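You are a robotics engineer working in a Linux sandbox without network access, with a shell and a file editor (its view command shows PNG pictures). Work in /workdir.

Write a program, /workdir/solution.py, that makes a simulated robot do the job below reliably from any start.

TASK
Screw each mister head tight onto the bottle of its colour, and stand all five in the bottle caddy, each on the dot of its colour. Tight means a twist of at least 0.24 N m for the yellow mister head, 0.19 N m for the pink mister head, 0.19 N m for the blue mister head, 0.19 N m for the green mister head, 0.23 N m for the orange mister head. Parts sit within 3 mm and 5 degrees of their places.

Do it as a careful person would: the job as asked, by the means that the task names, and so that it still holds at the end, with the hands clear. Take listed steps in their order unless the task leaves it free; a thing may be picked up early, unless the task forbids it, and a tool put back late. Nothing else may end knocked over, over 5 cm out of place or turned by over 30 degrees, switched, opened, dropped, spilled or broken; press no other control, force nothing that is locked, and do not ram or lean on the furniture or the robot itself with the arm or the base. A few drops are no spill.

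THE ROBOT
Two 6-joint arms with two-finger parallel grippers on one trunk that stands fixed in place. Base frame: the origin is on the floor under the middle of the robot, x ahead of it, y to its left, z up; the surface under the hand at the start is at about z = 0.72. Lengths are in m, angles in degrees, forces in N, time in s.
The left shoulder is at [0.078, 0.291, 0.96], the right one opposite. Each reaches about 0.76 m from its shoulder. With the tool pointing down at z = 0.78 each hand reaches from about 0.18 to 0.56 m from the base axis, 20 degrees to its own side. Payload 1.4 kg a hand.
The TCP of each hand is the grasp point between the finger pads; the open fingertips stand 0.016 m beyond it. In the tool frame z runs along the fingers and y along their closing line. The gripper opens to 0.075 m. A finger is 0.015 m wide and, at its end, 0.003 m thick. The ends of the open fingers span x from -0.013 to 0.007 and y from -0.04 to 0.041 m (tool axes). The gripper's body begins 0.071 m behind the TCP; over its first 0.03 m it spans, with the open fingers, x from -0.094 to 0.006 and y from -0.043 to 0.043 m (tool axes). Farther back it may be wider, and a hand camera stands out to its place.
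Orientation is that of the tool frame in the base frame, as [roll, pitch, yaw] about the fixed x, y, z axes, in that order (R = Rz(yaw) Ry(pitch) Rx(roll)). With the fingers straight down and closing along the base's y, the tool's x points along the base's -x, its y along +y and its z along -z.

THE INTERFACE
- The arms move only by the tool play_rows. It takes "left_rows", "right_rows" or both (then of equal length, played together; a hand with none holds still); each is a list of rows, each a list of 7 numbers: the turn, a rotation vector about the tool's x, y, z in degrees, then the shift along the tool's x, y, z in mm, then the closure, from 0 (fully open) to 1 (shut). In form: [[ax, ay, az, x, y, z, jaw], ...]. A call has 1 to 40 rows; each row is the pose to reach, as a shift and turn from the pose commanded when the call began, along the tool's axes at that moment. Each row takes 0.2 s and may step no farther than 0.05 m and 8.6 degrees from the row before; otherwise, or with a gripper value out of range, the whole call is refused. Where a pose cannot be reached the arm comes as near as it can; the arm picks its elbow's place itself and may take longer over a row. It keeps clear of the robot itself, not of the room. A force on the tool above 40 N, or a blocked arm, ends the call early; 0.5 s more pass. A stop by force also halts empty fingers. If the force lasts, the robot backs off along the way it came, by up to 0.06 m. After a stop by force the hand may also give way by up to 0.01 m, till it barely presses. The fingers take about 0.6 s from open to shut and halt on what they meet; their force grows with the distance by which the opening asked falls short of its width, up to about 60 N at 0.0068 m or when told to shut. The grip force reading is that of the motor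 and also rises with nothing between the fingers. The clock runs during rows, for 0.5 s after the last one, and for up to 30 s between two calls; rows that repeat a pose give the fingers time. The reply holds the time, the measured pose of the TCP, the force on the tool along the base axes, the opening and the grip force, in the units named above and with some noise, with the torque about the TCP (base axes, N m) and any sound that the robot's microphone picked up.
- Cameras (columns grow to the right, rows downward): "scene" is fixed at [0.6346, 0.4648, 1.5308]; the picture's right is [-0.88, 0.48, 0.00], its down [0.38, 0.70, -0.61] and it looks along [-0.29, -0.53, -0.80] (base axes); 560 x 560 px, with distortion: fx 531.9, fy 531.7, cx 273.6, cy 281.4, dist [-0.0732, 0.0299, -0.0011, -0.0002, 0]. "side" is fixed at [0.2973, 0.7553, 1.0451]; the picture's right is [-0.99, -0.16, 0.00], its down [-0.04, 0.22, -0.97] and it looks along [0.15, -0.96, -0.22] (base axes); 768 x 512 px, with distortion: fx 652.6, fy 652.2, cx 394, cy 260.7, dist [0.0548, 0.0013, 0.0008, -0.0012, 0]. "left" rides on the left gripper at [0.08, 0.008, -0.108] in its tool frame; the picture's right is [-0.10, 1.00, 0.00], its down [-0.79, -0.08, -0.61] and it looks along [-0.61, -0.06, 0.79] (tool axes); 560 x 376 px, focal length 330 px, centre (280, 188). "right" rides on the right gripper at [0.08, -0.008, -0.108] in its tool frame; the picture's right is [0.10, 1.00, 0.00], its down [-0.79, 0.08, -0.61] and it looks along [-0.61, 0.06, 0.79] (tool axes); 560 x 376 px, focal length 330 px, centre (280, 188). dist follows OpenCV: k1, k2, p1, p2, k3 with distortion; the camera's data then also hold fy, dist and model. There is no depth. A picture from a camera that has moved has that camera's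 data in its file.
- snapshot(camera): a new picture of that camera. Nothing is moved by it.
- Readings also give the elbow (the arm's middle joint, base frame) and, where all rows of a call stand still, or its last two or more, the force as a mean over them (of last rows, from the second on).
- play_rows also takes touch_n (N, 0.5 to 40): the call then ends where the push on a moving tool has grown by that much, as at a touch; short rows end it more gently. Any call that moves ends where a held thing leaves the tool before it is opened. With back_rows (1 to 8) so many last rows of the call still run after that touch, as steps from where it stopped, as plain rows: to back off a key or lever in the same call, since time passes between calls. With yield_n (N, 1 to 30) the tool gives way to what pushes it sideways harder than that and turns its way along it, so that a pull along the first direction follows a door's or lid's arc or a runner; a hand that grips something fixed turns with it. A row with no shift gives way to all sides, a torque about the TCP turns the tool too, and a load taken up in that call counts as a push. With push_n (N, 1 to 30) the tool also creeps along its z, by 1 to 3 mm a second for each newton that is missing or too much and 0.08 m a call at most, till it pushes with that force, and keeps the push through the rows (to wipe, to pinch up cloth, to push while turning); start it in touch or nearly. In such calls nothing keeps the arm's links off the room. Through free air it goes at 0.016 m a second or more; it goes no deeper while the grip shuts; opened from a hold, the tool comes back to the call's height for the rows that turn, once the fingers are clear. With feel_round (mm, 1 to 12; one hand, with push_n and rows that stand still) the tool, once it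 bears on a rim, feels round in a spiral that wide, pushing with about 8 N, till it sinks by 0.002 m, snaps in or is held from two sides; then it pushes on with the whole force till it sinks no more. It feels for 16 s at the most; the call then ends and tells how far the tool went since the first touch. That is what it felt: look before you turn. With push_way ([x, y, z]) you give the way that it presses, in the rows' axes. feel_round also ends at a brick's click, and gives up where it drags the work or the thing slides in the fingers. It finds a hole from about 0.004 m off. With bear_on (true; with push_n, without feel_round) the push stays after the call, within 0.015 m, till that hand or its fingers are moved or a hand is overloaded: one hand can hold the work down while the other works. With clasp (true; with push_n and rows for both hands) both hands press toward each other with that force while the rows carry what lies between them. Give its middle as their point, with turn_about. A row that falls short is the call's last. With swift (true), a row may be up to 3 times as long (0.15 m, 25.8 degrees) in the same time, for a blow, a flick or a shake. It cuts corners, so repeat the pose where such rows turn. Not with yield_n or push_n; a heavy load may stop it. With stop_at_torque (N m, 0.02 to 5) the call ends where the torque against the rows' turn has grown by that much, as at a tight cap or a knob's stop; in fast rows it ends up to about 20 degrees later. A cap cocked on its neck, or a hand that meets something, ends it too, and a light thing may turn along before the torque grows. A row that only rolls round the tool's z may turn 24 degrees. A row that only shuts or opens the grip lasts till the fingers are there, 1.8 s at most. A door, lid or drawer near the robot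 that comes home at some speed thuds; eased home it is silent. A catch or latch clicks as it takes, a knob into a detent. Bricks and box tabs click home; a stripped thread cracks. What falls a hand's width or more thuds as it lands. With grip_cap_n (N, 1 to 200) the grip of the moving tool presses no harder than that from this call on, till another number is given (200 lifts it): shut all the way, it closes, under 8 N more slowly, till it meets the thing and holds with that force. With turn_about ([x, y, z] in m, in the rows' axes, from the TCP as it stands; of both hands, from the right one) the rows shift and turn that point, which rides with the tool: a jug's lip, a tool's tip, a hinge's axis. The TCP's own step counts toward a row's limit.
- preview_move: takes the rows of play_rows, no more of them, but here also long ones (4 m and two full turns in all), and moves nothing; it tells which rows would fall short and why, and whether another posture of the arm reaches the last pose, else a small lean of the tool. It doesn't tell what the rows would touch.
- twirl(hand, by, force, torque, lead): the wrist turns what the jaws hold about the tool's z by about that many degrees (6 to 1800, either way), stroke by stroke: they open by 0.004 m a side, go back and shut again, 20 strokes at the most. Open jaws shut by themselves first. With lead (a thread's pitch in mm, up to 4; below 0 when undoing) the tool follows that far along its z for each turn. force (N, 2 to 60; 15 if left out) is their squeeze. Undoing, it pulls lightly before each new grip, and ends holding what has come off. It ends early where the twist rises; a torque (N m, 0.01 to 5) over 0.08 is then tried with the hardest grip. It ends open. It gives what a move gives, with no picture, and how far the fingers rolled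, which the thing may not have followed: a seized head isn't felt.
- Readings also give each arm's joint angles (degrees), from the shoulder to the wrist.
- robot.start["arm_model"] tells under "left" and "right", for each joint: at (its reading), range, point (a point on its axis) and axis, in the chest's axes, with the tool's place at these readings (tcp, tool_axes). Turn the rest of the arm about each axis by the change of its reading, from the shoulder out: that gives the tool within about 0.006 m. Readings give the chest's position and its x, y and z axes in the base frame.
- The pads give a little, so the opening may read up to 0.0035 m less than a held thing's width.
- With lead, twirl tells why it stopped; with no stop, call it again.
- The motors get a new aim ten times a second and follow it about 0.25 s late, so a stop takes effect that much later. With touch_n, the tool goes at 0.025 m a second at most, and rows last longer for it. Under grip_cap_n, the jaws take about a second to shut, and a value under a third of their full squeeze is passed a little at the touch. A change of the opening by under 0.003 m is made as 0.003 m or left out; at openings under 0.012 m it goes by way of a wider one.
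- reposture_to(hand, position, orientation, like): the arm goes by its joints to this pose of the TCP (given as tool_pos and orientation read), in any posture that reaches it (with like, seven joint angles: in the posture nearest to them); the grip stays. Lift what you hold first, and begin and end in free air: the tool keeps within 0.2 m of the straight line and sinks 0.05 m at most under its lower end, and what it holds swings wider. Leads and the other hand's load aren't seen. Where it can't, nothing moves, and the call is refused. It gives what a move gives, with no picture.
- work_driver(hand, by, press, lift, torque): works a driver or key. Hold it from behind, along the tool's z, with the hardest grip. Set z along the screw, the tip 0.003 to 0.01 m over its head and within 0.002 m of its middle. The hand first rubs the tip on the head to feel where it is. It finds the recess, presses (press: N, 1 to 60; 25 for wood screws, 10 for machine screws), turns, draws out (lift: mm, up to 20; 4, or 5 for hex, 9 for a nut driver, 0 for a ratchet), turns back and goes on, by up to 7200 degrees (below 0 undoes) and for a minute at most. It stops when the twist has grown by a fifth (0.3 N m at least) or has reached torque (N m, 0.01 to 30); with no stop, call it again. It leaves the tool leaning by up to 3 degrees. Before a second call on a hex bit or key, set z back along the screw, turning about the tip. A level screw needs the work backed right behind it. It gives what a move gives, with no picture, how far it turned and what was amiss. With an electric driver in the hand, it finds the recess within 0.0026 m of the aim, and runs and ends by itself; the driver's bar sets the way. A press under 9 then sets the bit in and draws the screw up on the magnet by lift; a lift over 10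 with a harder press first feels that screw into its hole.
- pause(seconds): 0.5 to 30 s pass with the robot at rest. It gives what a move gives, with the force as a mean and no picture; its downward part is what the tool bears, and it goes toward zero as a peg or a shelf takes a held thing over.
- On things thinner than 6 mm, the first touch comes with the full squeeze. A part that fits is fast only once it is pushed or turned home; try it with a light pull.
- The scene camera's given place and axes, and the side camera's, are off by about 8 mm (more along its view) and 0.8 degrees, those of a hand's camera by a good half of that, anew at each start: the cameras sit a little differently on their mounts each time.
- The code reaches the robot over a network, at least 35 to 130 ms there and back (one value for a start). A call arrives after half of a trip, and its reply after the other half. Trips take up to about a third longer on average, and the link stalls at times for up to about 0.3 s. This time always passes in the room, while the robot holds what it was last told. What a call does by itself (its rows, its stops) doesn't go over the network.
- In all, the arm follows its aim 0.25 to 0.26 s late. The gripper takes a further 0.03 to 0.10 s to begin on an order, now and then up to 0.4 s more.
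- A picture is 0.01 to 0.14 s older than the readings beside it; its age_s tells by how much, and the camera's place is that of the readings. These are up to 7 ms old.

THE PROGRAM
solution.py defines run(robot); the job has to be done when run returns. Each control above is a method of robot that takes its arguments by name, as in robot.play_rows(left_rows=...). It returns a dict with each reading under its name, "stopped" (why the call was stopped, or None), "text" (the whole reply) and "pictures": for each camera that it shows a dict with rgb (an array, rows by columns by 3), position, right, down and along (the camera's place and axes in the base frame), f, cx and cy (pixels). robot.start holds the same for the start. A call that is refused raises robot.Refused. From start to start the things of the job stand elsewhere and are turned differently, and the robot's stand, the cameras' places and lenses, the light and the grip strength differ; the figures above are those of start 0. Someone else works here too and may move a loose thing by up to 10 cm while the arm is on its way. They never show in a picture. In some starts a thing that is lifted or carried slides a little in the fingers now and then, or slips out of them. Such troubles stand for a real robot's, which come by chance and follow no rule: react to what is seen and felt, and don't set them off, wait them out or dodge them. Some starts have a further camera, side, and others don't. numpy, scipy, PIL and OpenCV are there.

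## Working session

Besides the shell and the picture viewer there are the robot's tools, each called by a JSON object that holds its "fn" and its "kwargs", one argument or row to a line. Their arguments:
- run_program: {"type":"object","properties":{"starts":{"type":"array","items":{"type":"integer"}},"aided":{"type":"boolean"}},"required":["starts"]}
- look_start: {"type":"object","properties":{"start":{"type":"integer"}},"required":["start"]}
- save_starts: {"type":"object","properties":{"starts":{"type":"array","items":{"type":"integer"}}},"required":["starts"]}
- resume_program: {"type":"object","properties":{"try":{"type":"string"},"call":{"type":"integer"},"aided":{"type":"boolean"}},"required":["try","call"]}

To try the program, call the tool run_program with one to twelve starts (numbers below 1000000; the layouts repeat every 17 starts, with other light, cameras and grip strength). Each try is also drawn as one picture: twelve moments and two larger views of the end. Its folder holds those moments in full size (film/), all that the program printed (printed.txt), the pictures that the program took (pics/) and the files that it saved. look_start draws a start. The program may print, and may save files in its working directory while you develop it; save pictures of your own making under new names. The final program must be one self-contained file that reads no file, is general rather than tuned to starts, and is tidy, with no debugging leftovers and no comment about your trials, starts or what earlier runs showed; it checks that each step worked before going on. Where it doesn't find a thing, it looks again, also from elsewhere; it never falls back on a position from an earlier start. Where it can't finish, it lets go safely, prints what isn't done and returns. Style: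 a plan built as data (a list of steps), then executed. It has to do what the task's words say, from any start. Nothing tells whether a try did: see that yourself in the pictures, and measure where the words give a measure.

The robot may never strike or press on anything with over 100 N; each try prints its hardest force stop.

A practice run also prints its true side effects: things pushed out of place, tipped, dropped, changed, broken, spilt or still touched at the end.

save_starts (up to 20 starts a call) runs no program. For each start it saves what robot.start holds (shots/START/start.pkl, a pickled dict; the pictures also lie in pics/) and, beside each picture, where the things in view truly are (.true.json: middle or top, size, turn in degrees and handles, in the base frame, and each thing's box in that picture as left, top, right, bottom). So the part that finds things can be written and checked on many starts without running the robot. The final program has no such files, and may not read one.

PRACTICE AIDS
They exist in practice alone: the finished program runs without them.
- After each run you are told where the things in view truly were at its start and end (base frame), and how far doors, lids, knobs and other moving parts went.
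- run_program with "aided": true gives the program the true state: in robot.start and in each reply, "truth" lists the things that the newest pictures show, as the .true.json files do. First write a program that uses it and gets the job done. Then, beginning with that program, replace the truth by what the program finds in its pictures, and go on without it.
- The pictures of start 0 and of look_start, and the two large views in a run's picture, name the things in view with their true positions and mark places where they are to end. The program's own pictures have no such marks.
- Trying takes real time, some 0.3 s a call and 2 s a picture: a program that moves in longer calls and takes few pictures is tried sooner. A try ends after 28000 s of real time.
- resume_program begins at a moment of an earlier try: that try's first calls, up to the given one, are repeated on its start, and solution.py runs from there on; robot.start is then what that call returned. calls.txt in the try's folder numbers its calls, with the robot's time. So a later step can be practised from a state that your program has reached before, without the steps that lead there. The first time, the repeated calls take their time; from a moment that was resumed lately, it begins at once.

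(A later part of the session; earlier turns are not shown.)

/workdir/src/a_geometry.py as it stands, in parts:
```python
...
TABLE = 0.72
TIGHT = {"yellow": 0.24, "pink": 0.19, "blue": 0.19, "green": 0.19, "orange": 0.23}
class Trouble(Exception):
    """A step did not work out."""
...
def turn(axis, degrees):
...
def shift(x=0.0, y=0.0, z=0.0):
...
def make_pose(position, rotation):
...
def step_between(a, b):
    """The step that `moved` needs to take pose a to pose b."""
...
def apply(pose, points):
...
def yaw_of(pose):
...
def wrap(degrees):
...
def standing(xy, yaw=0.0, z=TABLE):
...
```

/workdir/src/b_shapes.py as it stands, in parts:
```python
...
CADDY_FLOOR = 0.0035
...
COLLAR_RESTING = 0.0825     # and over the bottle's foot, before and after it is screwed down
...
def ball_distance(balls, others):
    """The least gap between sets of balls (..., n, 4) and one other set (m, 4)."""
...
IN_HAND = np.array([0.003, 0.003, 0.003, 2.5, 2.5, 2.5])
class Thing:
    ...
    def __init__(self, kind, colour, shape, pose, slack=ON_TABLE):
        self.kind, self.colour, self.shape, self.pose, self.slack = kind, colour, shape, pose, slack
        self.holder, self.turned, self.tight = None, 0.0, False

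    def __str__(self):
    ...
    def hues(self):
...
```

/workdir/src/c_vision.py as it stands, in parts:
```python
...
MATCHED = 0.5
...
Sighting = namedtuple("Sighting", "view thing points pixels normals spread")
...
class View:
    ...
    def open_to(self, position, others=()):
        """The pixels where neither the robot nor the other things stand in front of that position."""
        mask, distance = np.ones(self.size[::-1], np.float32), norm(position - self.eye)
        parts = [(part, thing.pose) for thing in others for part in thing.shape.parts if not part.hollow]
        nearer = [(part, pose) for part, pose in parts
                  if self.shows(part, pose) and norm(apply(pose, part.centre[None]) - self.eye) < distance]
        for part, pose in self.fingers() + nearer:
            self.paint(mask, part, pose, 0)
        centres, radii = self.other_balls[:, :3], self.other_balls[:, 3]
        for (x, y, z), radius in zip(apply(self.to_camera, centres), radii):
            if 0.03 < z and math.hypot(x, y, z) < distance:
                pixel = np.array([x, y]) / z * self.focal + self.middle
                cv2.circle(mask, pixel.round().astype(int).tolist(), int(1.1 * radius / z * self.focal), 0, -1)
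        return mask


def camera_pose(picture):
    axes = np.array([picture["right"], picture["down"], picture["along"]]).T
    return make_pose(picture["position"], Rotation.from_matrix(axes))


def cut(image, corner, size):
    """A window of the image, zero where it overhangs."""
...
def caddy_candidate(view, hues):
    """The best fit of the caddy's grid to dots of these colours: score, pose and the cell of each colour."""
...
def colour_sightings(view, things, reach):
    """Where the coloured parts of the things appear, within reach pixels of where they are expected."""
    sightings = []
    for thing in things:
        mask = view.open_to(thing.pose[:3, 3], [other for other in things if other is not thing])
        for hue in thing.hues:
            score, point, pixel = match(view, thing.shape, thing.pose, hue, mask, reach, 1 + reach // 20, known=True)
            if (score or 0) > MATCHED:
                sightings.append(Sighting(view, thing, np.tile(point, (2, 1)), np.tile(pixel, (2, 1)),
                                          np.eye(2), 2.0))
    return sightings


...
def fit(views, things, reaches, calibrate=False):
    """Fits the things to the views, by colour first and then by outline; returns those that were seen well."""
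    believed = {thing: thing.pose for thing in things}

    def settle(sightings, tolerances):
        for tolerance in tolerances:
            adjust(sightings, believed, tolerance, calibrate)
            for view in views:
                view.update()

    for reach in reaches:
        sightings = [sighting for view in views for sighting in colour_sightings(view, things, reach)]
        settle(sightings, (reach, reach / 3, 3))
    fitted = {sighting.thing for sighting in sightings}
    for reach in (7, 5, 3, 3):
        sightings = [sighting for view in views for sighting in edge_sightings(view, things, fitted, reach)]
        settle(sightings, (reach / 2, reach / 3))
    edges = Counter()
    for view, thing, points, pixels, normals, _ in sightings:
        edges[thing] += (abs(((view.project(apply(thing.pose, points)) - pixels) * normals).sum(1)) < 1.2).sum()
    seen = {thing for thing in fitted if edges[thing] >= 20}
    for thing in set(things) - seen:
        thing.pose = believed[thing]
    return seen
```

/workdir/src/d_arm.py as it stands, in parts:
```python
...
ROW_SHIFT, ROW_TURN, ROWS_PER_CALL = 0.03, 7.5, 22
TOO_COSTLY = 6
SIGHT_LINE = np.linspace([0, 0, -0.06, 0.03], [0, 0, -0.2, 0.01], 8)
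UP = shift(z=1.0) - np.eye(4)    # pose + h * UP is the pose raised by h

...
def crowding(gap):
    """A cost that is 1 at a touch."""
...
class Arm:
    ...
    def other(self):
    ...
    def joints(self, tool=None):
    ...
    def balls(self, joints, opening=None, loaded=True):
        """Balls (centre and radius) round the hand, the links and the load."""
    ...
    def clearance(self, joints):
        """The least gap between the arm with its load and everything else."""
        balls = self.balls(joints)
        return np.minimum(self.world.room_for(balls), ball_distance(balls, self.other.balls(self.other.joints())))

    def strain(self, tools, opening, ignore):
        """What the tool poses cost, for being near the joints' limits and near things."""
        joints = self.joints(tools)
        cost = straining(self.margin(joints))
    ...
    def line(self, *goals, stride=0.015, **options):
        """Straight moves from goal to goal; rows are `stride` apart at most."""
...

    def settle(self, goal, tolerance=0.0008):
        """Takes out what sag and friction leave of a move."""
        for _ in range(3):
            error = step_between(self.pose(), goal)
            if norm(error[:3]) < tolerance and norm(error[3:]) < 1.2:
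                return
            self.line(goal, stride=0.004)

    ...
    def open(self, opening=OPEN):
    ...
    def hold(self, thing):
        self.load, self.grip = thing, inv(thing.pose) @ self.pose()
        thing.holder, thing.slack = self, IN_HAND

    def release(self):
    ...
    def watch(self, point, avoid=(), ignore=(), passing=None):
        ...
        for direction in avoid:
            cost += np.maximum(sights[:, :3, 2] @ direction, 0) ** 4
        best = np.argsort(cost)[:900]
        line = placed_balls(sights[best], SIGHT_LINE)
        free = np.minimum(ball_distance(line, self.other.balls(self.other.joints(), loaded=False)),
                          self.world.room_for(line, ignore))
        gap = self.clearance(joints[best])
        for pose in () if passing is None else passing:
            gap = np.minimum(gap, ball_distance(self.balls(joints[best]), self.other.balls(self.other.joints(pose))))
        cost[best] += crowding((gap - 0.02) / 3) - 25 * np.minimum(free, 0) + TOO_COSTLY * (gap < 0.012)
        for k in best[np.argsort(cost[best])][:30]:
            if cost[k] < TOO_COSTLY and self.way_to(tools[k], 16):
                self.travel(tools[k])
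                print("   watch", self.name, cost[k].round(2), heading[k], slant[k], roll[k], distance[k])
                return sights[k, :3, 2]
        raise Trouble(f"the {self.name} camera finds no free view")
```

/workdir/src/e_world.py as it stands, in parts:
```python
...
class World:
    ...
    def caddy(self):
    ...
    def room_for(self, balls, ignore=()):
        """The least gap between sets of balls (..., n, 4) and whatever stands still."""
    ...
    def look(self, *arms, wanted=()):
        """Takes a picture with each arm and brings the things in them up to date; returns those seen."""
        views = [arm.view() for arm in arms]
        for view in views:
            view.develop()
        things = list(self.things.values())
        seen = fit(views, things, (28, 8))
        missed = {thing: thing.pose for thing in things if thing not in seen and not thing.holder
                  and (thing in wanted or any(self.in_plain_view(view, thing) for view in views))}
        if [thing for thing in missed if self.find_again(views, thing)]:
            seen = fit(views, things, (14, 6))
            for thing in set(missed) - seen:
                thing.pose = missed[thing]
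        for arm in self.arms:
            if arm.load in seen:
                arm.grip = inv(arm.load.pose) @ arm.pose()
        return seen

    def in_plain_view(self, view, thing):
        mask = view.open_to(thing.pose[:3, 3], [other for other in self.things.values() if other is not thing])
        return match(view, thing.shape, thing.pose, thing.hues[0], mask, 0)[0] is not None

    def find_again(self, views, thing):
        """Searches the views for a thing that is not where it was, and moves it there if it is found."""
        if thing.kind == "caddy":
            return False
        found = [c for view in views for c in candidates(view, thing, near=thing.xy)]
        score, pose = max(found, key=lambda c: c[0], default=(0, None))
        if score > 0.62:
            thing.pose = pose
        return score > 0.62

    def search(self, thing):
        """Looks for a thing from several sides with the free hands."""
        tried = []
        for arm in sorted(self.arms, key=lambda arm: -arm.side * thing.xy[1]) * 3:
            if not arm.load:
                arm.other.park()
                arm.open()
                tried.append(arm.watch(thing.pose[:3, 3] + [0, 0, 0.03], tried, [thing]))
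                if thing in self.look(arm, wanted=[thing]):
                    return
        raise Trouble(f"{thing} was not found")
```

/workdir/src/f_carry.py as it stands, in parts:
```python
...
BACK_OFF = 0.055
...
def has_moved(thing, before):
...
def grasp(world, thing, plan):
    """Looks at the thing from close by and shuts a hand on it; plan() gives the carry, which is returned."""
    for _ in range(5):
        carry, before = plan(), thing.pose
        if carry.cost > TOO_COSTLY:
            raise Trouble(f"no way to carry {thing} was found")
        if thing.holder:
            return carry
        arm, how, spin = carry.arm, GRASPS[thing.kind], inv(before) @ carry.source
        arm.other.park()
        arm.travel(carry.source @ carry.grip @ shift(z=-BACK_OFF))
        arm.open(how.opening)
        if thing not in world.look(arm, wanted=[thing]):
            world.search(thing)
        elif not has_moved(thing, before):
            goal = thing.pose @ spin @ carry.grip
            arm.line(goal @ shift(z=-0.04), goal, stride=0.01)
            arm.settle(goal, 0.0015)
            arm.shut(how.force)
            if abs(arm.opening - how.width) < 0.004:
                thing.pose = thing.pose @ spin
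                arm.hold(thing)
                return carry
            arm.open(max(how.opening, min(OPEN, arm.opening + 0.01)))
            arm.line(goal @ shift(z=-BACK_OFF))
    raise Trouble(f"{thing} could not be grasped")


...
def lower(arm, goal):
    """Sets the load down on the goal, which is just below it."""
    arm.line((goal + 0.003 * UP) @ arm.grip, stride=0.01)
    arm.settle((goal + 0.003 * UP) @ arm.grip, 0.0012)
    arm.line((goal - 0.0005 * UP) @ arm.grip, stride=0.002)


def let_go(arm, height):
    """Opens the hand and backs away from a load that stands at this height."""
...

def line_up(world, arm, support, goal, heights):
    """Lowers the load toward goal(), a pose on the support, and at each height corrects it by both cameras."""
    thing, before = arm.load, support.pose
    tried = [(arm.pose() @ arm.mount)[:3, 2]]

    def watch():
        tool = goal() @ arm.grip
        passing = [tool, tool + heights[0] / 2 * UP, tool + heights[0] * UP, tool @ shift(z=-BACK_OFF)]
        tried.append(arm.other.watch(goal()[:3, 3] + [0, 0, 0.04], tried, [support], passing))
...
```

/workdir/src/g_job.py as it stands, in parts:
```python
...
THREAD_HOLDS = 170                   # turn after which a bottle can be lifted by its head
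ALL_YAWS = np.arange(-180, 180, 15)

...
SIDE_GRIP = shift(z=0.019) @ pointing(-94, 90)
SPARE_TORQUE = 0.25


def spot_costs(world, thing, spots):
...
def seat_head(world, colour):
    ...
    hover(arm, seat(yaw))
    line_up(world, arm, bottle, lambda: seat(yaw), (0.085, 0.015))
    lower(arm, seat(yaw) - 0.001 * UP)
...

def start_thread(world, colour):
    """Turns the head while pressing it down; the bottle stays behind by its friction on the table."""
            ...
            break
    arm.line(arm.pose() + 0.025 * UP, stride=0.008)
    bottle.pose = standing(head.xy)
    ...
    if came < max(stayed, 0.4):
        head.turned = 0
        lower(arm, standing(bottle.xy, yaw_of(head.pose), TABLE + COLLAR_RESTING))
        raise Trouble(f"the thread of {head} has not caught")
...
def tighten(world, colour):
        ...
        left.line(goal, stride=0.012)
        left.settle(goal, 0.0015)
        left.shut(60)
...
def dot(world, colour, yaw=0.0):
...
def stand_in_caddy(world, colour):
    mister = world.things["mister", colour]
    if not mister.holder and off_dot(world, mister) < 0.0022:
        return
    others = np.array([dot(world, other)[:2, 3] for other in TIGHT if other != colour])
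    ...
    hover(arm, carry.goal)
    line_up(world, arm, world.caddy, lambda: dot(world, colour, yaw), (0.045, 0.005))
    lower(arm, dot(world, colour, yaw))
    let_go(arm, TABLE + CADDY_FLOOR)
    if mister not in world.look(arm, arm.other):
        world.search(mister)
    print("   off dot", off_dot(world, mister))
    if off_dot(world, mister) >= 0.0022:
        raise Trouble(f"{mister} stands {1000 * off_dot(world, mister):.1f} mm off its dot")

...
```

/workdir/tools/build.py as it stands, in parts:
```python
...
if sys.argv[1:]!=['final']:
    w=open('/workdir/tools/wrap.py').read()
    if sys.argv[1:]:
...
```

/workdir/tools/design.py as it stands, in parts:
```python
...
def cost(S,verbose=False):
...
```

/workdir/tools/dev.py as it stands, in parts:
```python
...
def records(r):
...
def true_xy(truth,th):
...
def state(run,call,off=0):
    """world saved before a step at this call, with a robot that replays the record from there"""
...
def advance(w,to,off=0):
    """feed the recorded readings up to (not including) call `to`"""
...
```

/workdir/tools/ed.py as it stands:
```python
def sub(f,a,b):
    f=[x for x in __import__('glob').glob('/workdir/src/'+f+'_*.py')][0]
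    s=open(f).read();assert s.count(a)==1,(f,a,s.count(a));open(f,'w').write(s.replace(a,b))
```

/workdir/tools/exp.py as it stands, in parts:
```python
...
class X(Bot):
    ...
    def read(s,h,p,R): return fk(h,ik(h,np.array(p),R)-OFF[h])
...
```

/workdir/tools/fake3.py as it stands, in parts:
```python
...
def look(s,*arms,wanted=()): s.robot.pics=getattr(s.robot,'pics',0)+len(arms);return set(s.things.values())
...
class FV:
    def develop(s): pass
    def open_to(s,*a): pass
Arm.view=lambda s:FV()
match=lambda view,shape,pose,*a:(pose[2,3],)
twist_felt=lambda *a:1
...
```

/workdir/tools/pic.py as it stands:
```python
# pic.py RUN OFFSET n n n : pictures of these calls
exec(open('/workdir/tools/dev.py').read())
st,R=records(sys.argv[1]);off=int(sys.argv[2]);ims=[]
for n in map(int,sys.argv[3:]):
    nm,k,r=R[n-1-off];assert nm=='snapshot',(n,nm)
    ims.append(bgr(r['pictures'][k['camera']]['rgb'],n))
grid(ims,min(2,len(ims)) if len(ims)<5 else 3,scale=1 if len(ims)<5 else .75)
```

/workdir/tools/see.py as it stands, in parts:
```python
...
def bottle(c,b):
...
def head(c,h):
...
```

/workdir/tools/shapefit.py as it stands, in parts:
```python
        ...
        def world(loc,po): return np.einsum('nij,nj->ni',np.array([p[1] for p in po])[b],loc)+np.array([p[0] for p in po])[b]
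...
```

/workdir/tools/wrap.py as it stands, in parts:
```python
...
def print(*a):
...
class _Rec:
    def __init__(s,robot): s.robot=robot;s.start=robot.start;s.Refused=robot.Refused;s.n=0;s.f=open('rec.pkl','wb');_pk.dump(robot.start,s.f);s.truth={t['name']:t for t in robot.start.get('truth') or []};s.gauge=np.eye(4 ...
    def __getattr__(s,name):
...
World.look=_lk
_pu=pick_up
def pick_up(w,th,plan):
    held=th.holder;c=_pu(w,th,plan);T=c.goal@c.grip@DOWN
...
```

```bash
cd /workdir; grep -E "^(59|60|61|64)[0-9] " runs/016_start106/out.txt | cut -c1-200; python tools/pic.py 016_start106 0 607 608 647 648; grep -n "lift check" runs/016_start108/out.txt runs/016_start104/out.txt | tail -3
```

```text
590    proof 0.3898 -0.3442
591    proof 0.4144 -0.3813
592    proof 0.3213 -0.2424
593    proof 0.4359 -0.4375
594    proof 0.6365 -0.6247
597 ## 25 stand_in_caddy orange t 973.6
597    carry right held pitch 0 twist 0 cost 0.02 w 0.0182 goal [ 0.355 -0.018] heading 106
600    watch left 1.48 -75 68 -50 0.36
603    line_up rl -c d[-0.2 -0.5 -0. ] e[0.4 0.2 -0. ] | or-m* d[-0.1 0.8 -0.3] tilt 0.1 e[0.4 0.1 -0.5] e[0.4 0.5 -0.3] T0
608    line_up rl -c UNSEEN | or-m* d[-0.3 -0.2 -0.2] tilt 0.2 e[-0.8 1.4 0.2] e[-0.7 1.8 -0.6] T0
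609    watch left 1.98 -30 56 -50 0.36
614    line_up rl -c UNSEEN | or-m* d[-0.1 -0.9 -1. ] tilt 0.3 e[-0.8 -0.1 -0.9] e[-0.9 0.4 -1.6] T0
615    watch left 2.8 -75 68 -50 0.36
644    line_up rl -c d[-0.6 -0.6 -0. ] e[-0.1 -0.4 -0. ] | or-m* d[0.1 0.1 -0.4] tilt 0.2 e[-0.2 -0.6 -0.9] e[0.1 -0.4 -0.7] T0
648    line_up rl -c d[-1.4 -11.4 0. ] e[-1.6 -11.8 -0. ] | or-m* d[0.5 -0.1 0.4] tilt 0.1 e[0.2 0.1 0.2] e[0.6 -0.8 -0.6] T0
648 stand in caddy: the caddy has been moved
649 ## 21 bring_bottle orange t 1049.1
649 ## 22 seat_head orange t 1049.1
649 ## 23 start_thread orange t 1049.1
649 ## 24 tighten orange t 1049.1
649 ## 25 stand_in_caddy orange t 1049.1
649    carry right held pitch 0 twist 0 cost 0.02 w 0.0182 goal [ 0.352 -0.03 ] heading 106
runs/016_start104/out.txt:84:295    lift check 0.4895 0.3038
runs/016_start104/out.txt:116:406    lift check 0.5092 0.2117
runs/016_start104/out.txt:149:503    lift check 0.3887 0.3577
```

View /workdir/out/a.png

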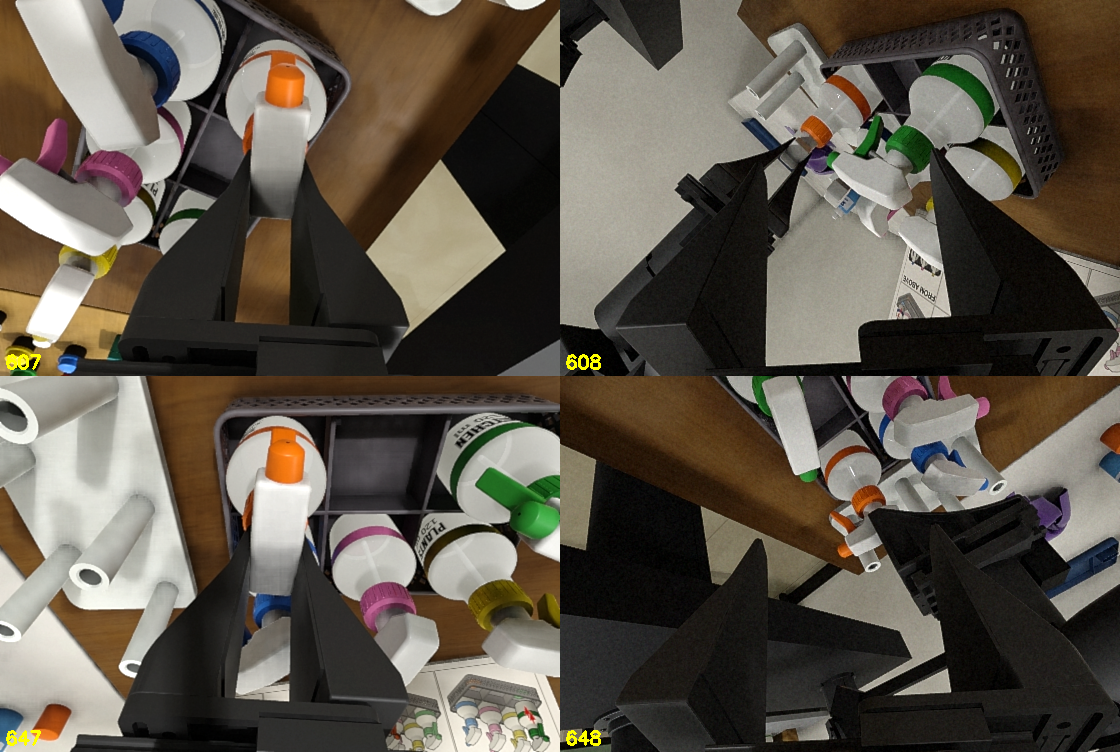

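```bash
cd /workdir; cat > /tmp/t.py <<'EOF'
exec(open('/workdir/tools/dev.py').read())
D=[]
for run in ['016_start103','016_start107','016_start104','016_start106']:
    prev,R=records(run)
    for nm,k,r in R:
        if nm!='play_rows': continue
        h='left' if 'left_rows' in k else 'right';row=np.array(k[h+'_rows'][-1])
        P=lambda r:make_pose(r[h+'_tool_pos'],Rotation.from_euler('xyz',r[h+'_orientation'],True))
        if len(k)==1 and norm(row[3:6])>0 and not r['stopped']:
            want=P(prev)[:3,:3]@row[3:6];got=(P(r)[:3,3]-P(prev)[:3,3])*1000
            D.append((norm(want),got@want/norm(want)**2,norm(got-want),norm((got-want)[:2]),norm(row[:3]),len(k[h+'_rows'])))
        prev=r
D=np.array(D)
for lo,hi in((0,1),(1,1.5),(1.5,2),(2,3),(3,5),(5,10),(10,60),(60,900)):
    d=D[(D[:,0]>lo)&(D[:,0]<=hi)];print(lo,hi,len(d),'gain',np.percentile(d[:,1],[10,50,90]).round(2),'err',np.percentile(d[:,2],[10,50,90]).round(2),'xy',np.percentile(d[:,3],[50,90]).round(2),'rot',np.median(d[:,4]).round(2))
EOF
python /tmp/t.py
```

```text
0 1 112 gain [-4.71  0.74  2.8 ] err [0.45 0.91 1.85] xy [0.73 1.48] rot 3.0
1 1.5 112 gain [-0.05  0.78  1.75] err [0.51 1.09 1.94] xy [0.67 1.57] rot 0.29
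1.5 2 135 gain [0.22 0.98 1.73] err [0.59 1.29 2.14] xy [0.82 1.57] rot 0.29
2 3 192 gain [0.58 0.98 1.57] err [0.52 1.16 2.06] xy [0.74 1.45] rot 0.32
3 5 132 gain [0.51 0.88 1.45] err [0.65 1.41 2.68] xy [0.79 1.69] rot 0.4
5 10 40 gain [0.75 0.98 1.25] err [0.85 1.67 2.74] xy [1.16 1.92] rot 1.24
10 60 274 gain [0.84 0.96 1.01] err [1.11 2.46 4.5 ] xy [1.18 2.47] rot 0.27
60 900 541 gain [0.98 1.   1.01] err [1.37 2.71 4.69] xy [2.02 4.11] rot 58.38
```

```bash
cd /workdir; cat > /tmp/e.py <<'EOF'
exec(open('/workdir/tools/ed.py').read())
sub('b','''        self.holder, self.turned, self.tight = None, 0.0, False
''','''        self.holder = self.support = None    # the arm that holds it; the caddy, if it stands in that
        self.turned, self.tight, self.placed = 0.0, False, False
''')
sub('c','''    """Where the coloured parts of the things appear, within reach pixels of where they are expected."""
    sightings = []
    for thing in things:
        mask = view.open_to(thing.pose[:3, 3], [other for other in things if other is not thing])
''','''    """Where the coloured parts of the things appear, within reach pixels of where they are expected.

    What stands in the caddy also tells where that is.
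    """
    sightings = []
    for thing in things:
        mask = view.open_for(thing, things)
''')
sub('c','''            if (score or 0) > MATCHED:
                sightings.append(Sighting(view, thing, np.tile(point, (2, 1)), np.tile(pixel, (2, 1)),
                                          np.eye(2), 2.0))
''','''            for owner in filter(None, (thing, thing.support)) if (score or 0) > MATCHED else ():
                points = apply(inv(owner.pose) @ thing.pose, np.tile(point, (2, 1)))
                sightings.append(Sighting(view, owner, points, np.tile(pixel, (2, 1)), np.eye(2), 2.0))
''')
sub('c','''        return mask


def camera_pose''','''        return mask

    def open_for(self, thing, things):
        """The pixels where the other things leave this one in view; anything may cover the caddy's dots."""
        position = thing.pose[:3, 3] - [0, 0, thing.kind == "caddy"]
        return self.open_to(position, [other for other in things if other is not thing])


def camera_pose''')
sub('c','''    for thing in set(things) - seen:
        thing.pose = believed[thing]
    return seen''','''    for thing in sorted(set(things) - seen, key=lambda thing: bool(thing.support)):
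        carried = thing.support.pose @ inv(believed[thing.support]) if thing.support else np.eye(4)
        thing.pose = carried @ believed[thing]
    return seen''')
sub('d','''        balls = self.balls(joints)
        return np.minimum(self.world.room_for(balls), ball_distance(balls, self.other.balls(self.other.joints())))
''','''        balls = self.balls(joints)
        return np.minimum(self.world.room_for(balls), self.apart(balls, self.other.joints()))

    def apart(self, balls, other_joints):
        return ball_distance(balls, self.other.balls(other_joints)) - ARMS_APART
''')
sub('d','''            gap = np.minimum(gap, ball_distance(self.balls(joints[best]), self.other.balls(self.other.joints(pose))))
        cost[best] += crowding((gap - 0.02) / 3) - 25 * np.minimum(free, 0) + TOO_COSTLY * (gap < 0.012)''','''            gap = np.minimum(gap, self.apart(self.balls(joints[best]), self.other.joints(pose)))
        cost[best] += crowding((gap - 0.015) / 3) - 25 * np.minimum(free, 0) + TOO_COSTLY * (gap < 0.01)''')
sub('d','''TOO_COSTLY = 6
''','''TOO_COSTLY = 6
ARMS_APART = 0.012    # the robot itself keeps its arms about this far from each other
''')
sub('d','''    def settle(self, goal, tolerance=0.0008):
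        """Takes out what sag and friction leave of a move."""
        for _ in range(3):
            error = step_between(self.pose(), goal)
            if norm(error[:3]) < tolerance and norm(error[3:]) < 1.2:''','''    def settle(self, goal, tolerance=0.0012):
        """Takes out what sag and friction leave of a move."""
        for _ in range(5):
            error = step_between(self.pose(), goal)
            if norm(error[:2]) < tolerance and abs(error[2]) < 0.0015 and norm(error[3:]) < 1.2:''')
sub('d','''        thing.holder, thing.slack = self, IN_HAND
''','''        thing.holder, thing.support, thing.slack, thing.placed = self, None, IN_HAND, False
''')
sub('e','''        missed = {thing: thing.pose for thing in things if thing not in seen and not thing.holder
                  and (thing in wanted or any(self.in_plain_view(view, thing) for view in views))}
        if [thing for thing in missed if self.find_again(views, thing)]:
            seen = fit(views, things, (14, 6))
            for thing in set(missed) - seen:
                thing.pose = missed[thing]
''','''        before = {thing: thing.pose for thing in things}
        missed = [thing for thing in things if thing not in seen and not thing.holder and not thing.support
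                  and (thing in wanted or any(self.in_plain_view(view, thing) for view in views))]
        if [thing for thing in missed if self.find_again(views, thing)]:
            seen = fit(views, things, (14, 6))
            for thing in things:
                if (thing.support or thing) not in seen:
                    thing.pose = before[thing]
''')
sub('e','''        mask = view.open_to(thing.pose[:3, 3], [other for other in self.things.values() if other is not thing])
        return match(view, thing.shape, thing.pose, thing.hues[0], mask, 0)[0] is not None
''','''        mask = view.open_for(thing, self.things.values())
        return all(match(view, thing.shape, thing.pose, hue, mask, 0)[0] is not None for hue in thing.hues)
''')
sub('e','''        if thing.kind == "caddy":
            return False
        found''','''        if thing.kind == "caddy":
            return self.find_caddy_again(views)
        found''')
sub('e','''    def search(self, thing):''','''    def find_caddy_again(self, views):
        """Moves the caddy, with all that stands in it, to where its free dots are seen."""
        tenants = [thing for thing in self.things.values() if thing.support]
        free = sorted(set(TIGHT) - {thing.colour for thing in tenants})
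        if not free:
            return False
        score, pose, cells = max((caddy_candidate(view, free) for view in views), key=lambda c: c[0])
        if score < 0.7:
            return False
        old, new = (apply(frame, np.array([[*places[hue], 0] for hue in free])) @ [1, 1j, 0]
                    for frame, places in ((self.caddy.pose, self.cells), (pose, cells)))
        angle = np.angle(np.vdot(old - old.mean(), new - new.mean()), deg=True)
        move = shift(new.mean().real, new.mean().imag) @ turn(Z, angle) @ shift(-old.mean().real, -old.mean().imag)
        if abs(new - old).max() > 0.15:
            return False
        for thing in [self.caddy, *tenants]:
            thing.pose = move @ thing.pose
        return True

    def search(self, thing):''')
sub('f','''            arm.settle(goal, 0.0015)
''','''            arm.settle(goal)
''')
sub('f','''    arm.line((goal + 0.003 * UP) @ arm.grip, stride=0.01)
    arm.settle((goal + 0.003 * UP) @ arm.grip, 0.0012)
''','''    arm.line((goal + 0.003 * UP) @ arm.grip, stride=0.01)
    arm.settle((goal + 0.003 * UP) @ arm.grip)
''')
s=open('/workdir/src/f_carry.py').read()
i=s.index('def line_up')
s=s[:i]+'''def line_up(world, arm, support, goal, stages):
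    """Lowers the load toward goal(), a pose on the support, correcting it by both cameras.

    Each stage gives a height over the goal and how far off the load may be there.
    """
    thing, before = arm.load, support.pose
    tried = [(arm.pose() @ arm.mount)[:3, 2]]

    def tool(height):
        return (goal() + height * UP) @ arm.grip

    def watch():
        passing = [tool(height) for height in np.linspace(0, stages[0][0], 3)] + [tool(0) @ shift(z=-BACK_OFF)]
        tried.append(arm.other.watch(goal()[:3, 3] + [0, 0, 0.04], tried, [support], passing))

    watch()
    for height, tolerance in stages:
        if abs(arm.pose() - tool(height))[2, 3] > 0.008:
            arm.line(tool(height + 0.004), stride=0.01)
        for _ in range(6):
            arm.settle(tool(height), 0.6 * tolerance)
            seen = world.look(arm, arm.other, wanted=[support])
            if has_moved(support, before):
                raise Trouble(f"{support} has been moved")
            error = step_between(thing.pose, goal() + height * UP)
            if not seen >= {thing, support}:
                watch()
            elif norm(error[:2]) < tolerance and abs(error[2]) < 0.002 and norm(error[3:5]) < 2:
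                break
        else:
            raise Trouble(f"{thing} could not be lined up with {support}")


'''
open('/workdir/src/f_carry.py','w').write(s)
sub('g','''(0.085, 0.015))''','''[(0.085, 0.002), (0.015, 0.0018)])''')
sub('g','''    line_up(world, arm, world.caddy, lambda: dot(world, colour, yaw), (0.045, 0.005))
    lower(arm, dot(world, colour, yaw))
    let_go(arm, TABLE + CADDY_FLOOR)
    if mister not in world.look(arm, arm.other):
        world.search(mister)
    print("   off dot", off_dot(world, mister))
    if off_dot(world, mister) >= 0.0022:
        raise''','''    line_up(world, arm, world.caddy, lambda: dot(world, colour, yaw), [(0.045, 0.002), (0.0005, 0.0012)])
    let_go(arm, TABLE + CADDY_FLOOR)
    mister.support = world.caddy
    if not world.look(arm, arm.other) >= {mister, world.caddy}:
        world.search(mister, world.caddy)
    print("   off dot", off_dot(world, mister))
    mister.placed = off_dot(world, mister) < ON_DOT
    if not mister.placed:
        raise''')
sub('g','''    if not mister.holder and off_dot(world, mister) < 0.0022:
''','''    if mister.placed:
''')
sub('g','''SPARE_TORQUE = 0.25
''','''SPARE_TORQUE = 0.25
ON_DOT = 0.002
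''')
sub('e','''    def search(self, thing):
        """Looks for a thing from several sides with the free hands."""''','''    def search(self, thing, *along):
        """Looks for a thing, and others along with it, from several sides with the free hands."""''')
sub('e','''                if thing in self.look(arm, wanted=[thing]):''','''                if self.look(arm, wanted=[thing, *along]) >= {thing, *along}:''')
sub('g','''def start_thread(world, colour):''','''def bottle_hangs_on(world, bottle, head, hanging):
    """Whether the left camera sees the bottle's band at the pose `hanging` rather than on the table."""
    tried, tool = [], world.right.pose()
    for _ in range(4):
        tried.append(world.left.watch(hanging[:3, 3] + [0, 0, 0.03], tried, [bottle], [tool, tool - TRIAL_LIFT * UP]))
        view = world.left.view()
        view.develop()
        mask = view.open_for(bottle, world.things.values())
        came, stayed = (match(view, bottle.shape, pose, bottle.colour, mask, 8)[0] or 0
                        for pose in (hanging, standing(head.xy)))
        print("   lift check", came, stayed)
        if abs(came - stayed) > 0.3:
            break
    return came > stayed


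def start_thread(world, colour):''')
s=open('/workdir/src/g_job.py').read()
a=s.index("    arm.line(arm.pose() + 0.025 * UP");b=s.index("        head.turned = 0\n")
s=s[:a]+'''    arm.line(arm.pose() + TRIAL_LIFT * UP, stride=0.008)
    bottle.pose = standing(head.xy)
    raised = head.pose @ shift(z=-COLLAR_RESTING + 0.0015)
    if not bottle_hangs_on(world, bottle, head, raised):
'''+s[b:]
s=s.replace("ALL_YAWS = ","TRIAL_LIFT = 0.03\nALL_YAWS = ").replace("left.settle(goal, 0.0015)","left.settle(goal)")
open('/workdir/src/g_job.py','w').write(s)
s=open('/workdir/tools/wrap.py').read()
s=s.replace("_pu=pick_up\n",'''_sic=stand_in_caddy
def _od(w,m):
    t,c=REC.truth.get(f'{m.colour} mister bottle'),REC.truth.get('bottle caddy')
    if t and c and _sy._getframe(1).f_code.co_name=='stand_in_caddy' and getattr(REC,'odn')!=REC.n:
        REC.odn=REC.n;yaw=c['yaw']+180*(abs(wrap(c['yaw']-yaw_of(w.caddy.pose)))>90)
        print('   vec',*((m.xy-dot(w,m.colour)[:2,3])*1000).round(2),*((np.array(t['centre'][:2])-apply(standing(c['centre'],yaw),np.array([[*w.cells[m.colour],0]]))[0,:2])*1000).round(2))
    return _od0(w,m)
_od0,off_dot=off_dot,_od
_pu=pick_up
''').replace("s.live=0","s.live=0;s.odn=0")
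open('/workdir/tools/wrap.py','w').write(s)
s=open('/workdir/tools/fake3.py').read()
s=s.replace("    def open_to(s,*a): pass","    def open_for(s,*a): pass").replace("(pose[2,3],)","(100*pose[2,3],)")
open('/workdir/tools/fake3.py','w').write(s)
EOF
python /tmp/e.py; timeout 400 python tools/fake3.py 1 4 && cat > /tmp/t.py <<'EOF'
exec(open('/workdir/tools/dev.py').read())
w=state('016_start106',597)
for t in w.things.values():
    t.support=w.caddy if t.kind=='mister' and not t.holder else None
for n in (602,607,613,620,625,643,647):
    advance(w,n);seen=w.look(w.right,w.left,wanted=[w.caddy])
    xy,yaw=true_xy(w.robot.truth,w.caddy);print(n,len(seen),w.caddy in seen,((apply(w.gauge,w.caddy.pose[None,:3,3])[0,:2]-xy)*1000).round(1),round(yaw_of(w.gauge@w.caddy.pose)-yaw,1))
EOF
timeout 200 python /tmp/t.py
```

```text
1 calls 330 rows 2707 pics 110 cpu 17 
     bL0/0:0.0 hR0/0:0.1 mR*0/0:0.0 mL0/0:0.0 
     bL20/0:0.1 hR0/0:0.1 mR*0/0:0.0 mL10/0:0.1 
     bL0/0:0.0 hR15/0:0.2 mR*0/0:0.0 mR*0/0:0.1 
     bL0/0:0.0 hR0/0:0.1 mR*0/0:0.0 mL0/0:0.0 
     bL0/0:0.0 hR0/0:0.1 mR*0/0:0.0 mR*0/0:0.0
4 calls 336 rows 2593 pics 113 cpu 14 
     bL0/0:0.0 hR20/0:0.2 mR*0/0:0.0 mL0/0:0.0 
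     bL0/0:0.0 hR0/0:0.1 mR*0/0:0.0 mL0/0:0.1 
     bL0/0:0.0 hR20/0:0.2 mR*0/0:0.0 mR*0/0:0.1 
     bL0/0:0.0 hR20/0:0.2 mR*0/0:0.0 mL0/0:0.0 
     bL0/0:0.0 hR10/0:0.1 mR*0/0:0.0 mR*0/0:0.0
602 5 True [0.4 0.3] -0.3
607 5 True [-0.3  0.9] -0.0
613 6 True [-0.  -0.1] -0.0
620 5 True [0.3 0.2] -0.1
625 6 True [ 0.2 -0.1] -0.1
643 6 True [-0.1 -0.5] -0.5
647 6 True [ 0.1 -0.3] -0.5
```

```bash
cd /workdir; python tools/build.py
```

```text
(no output)
```

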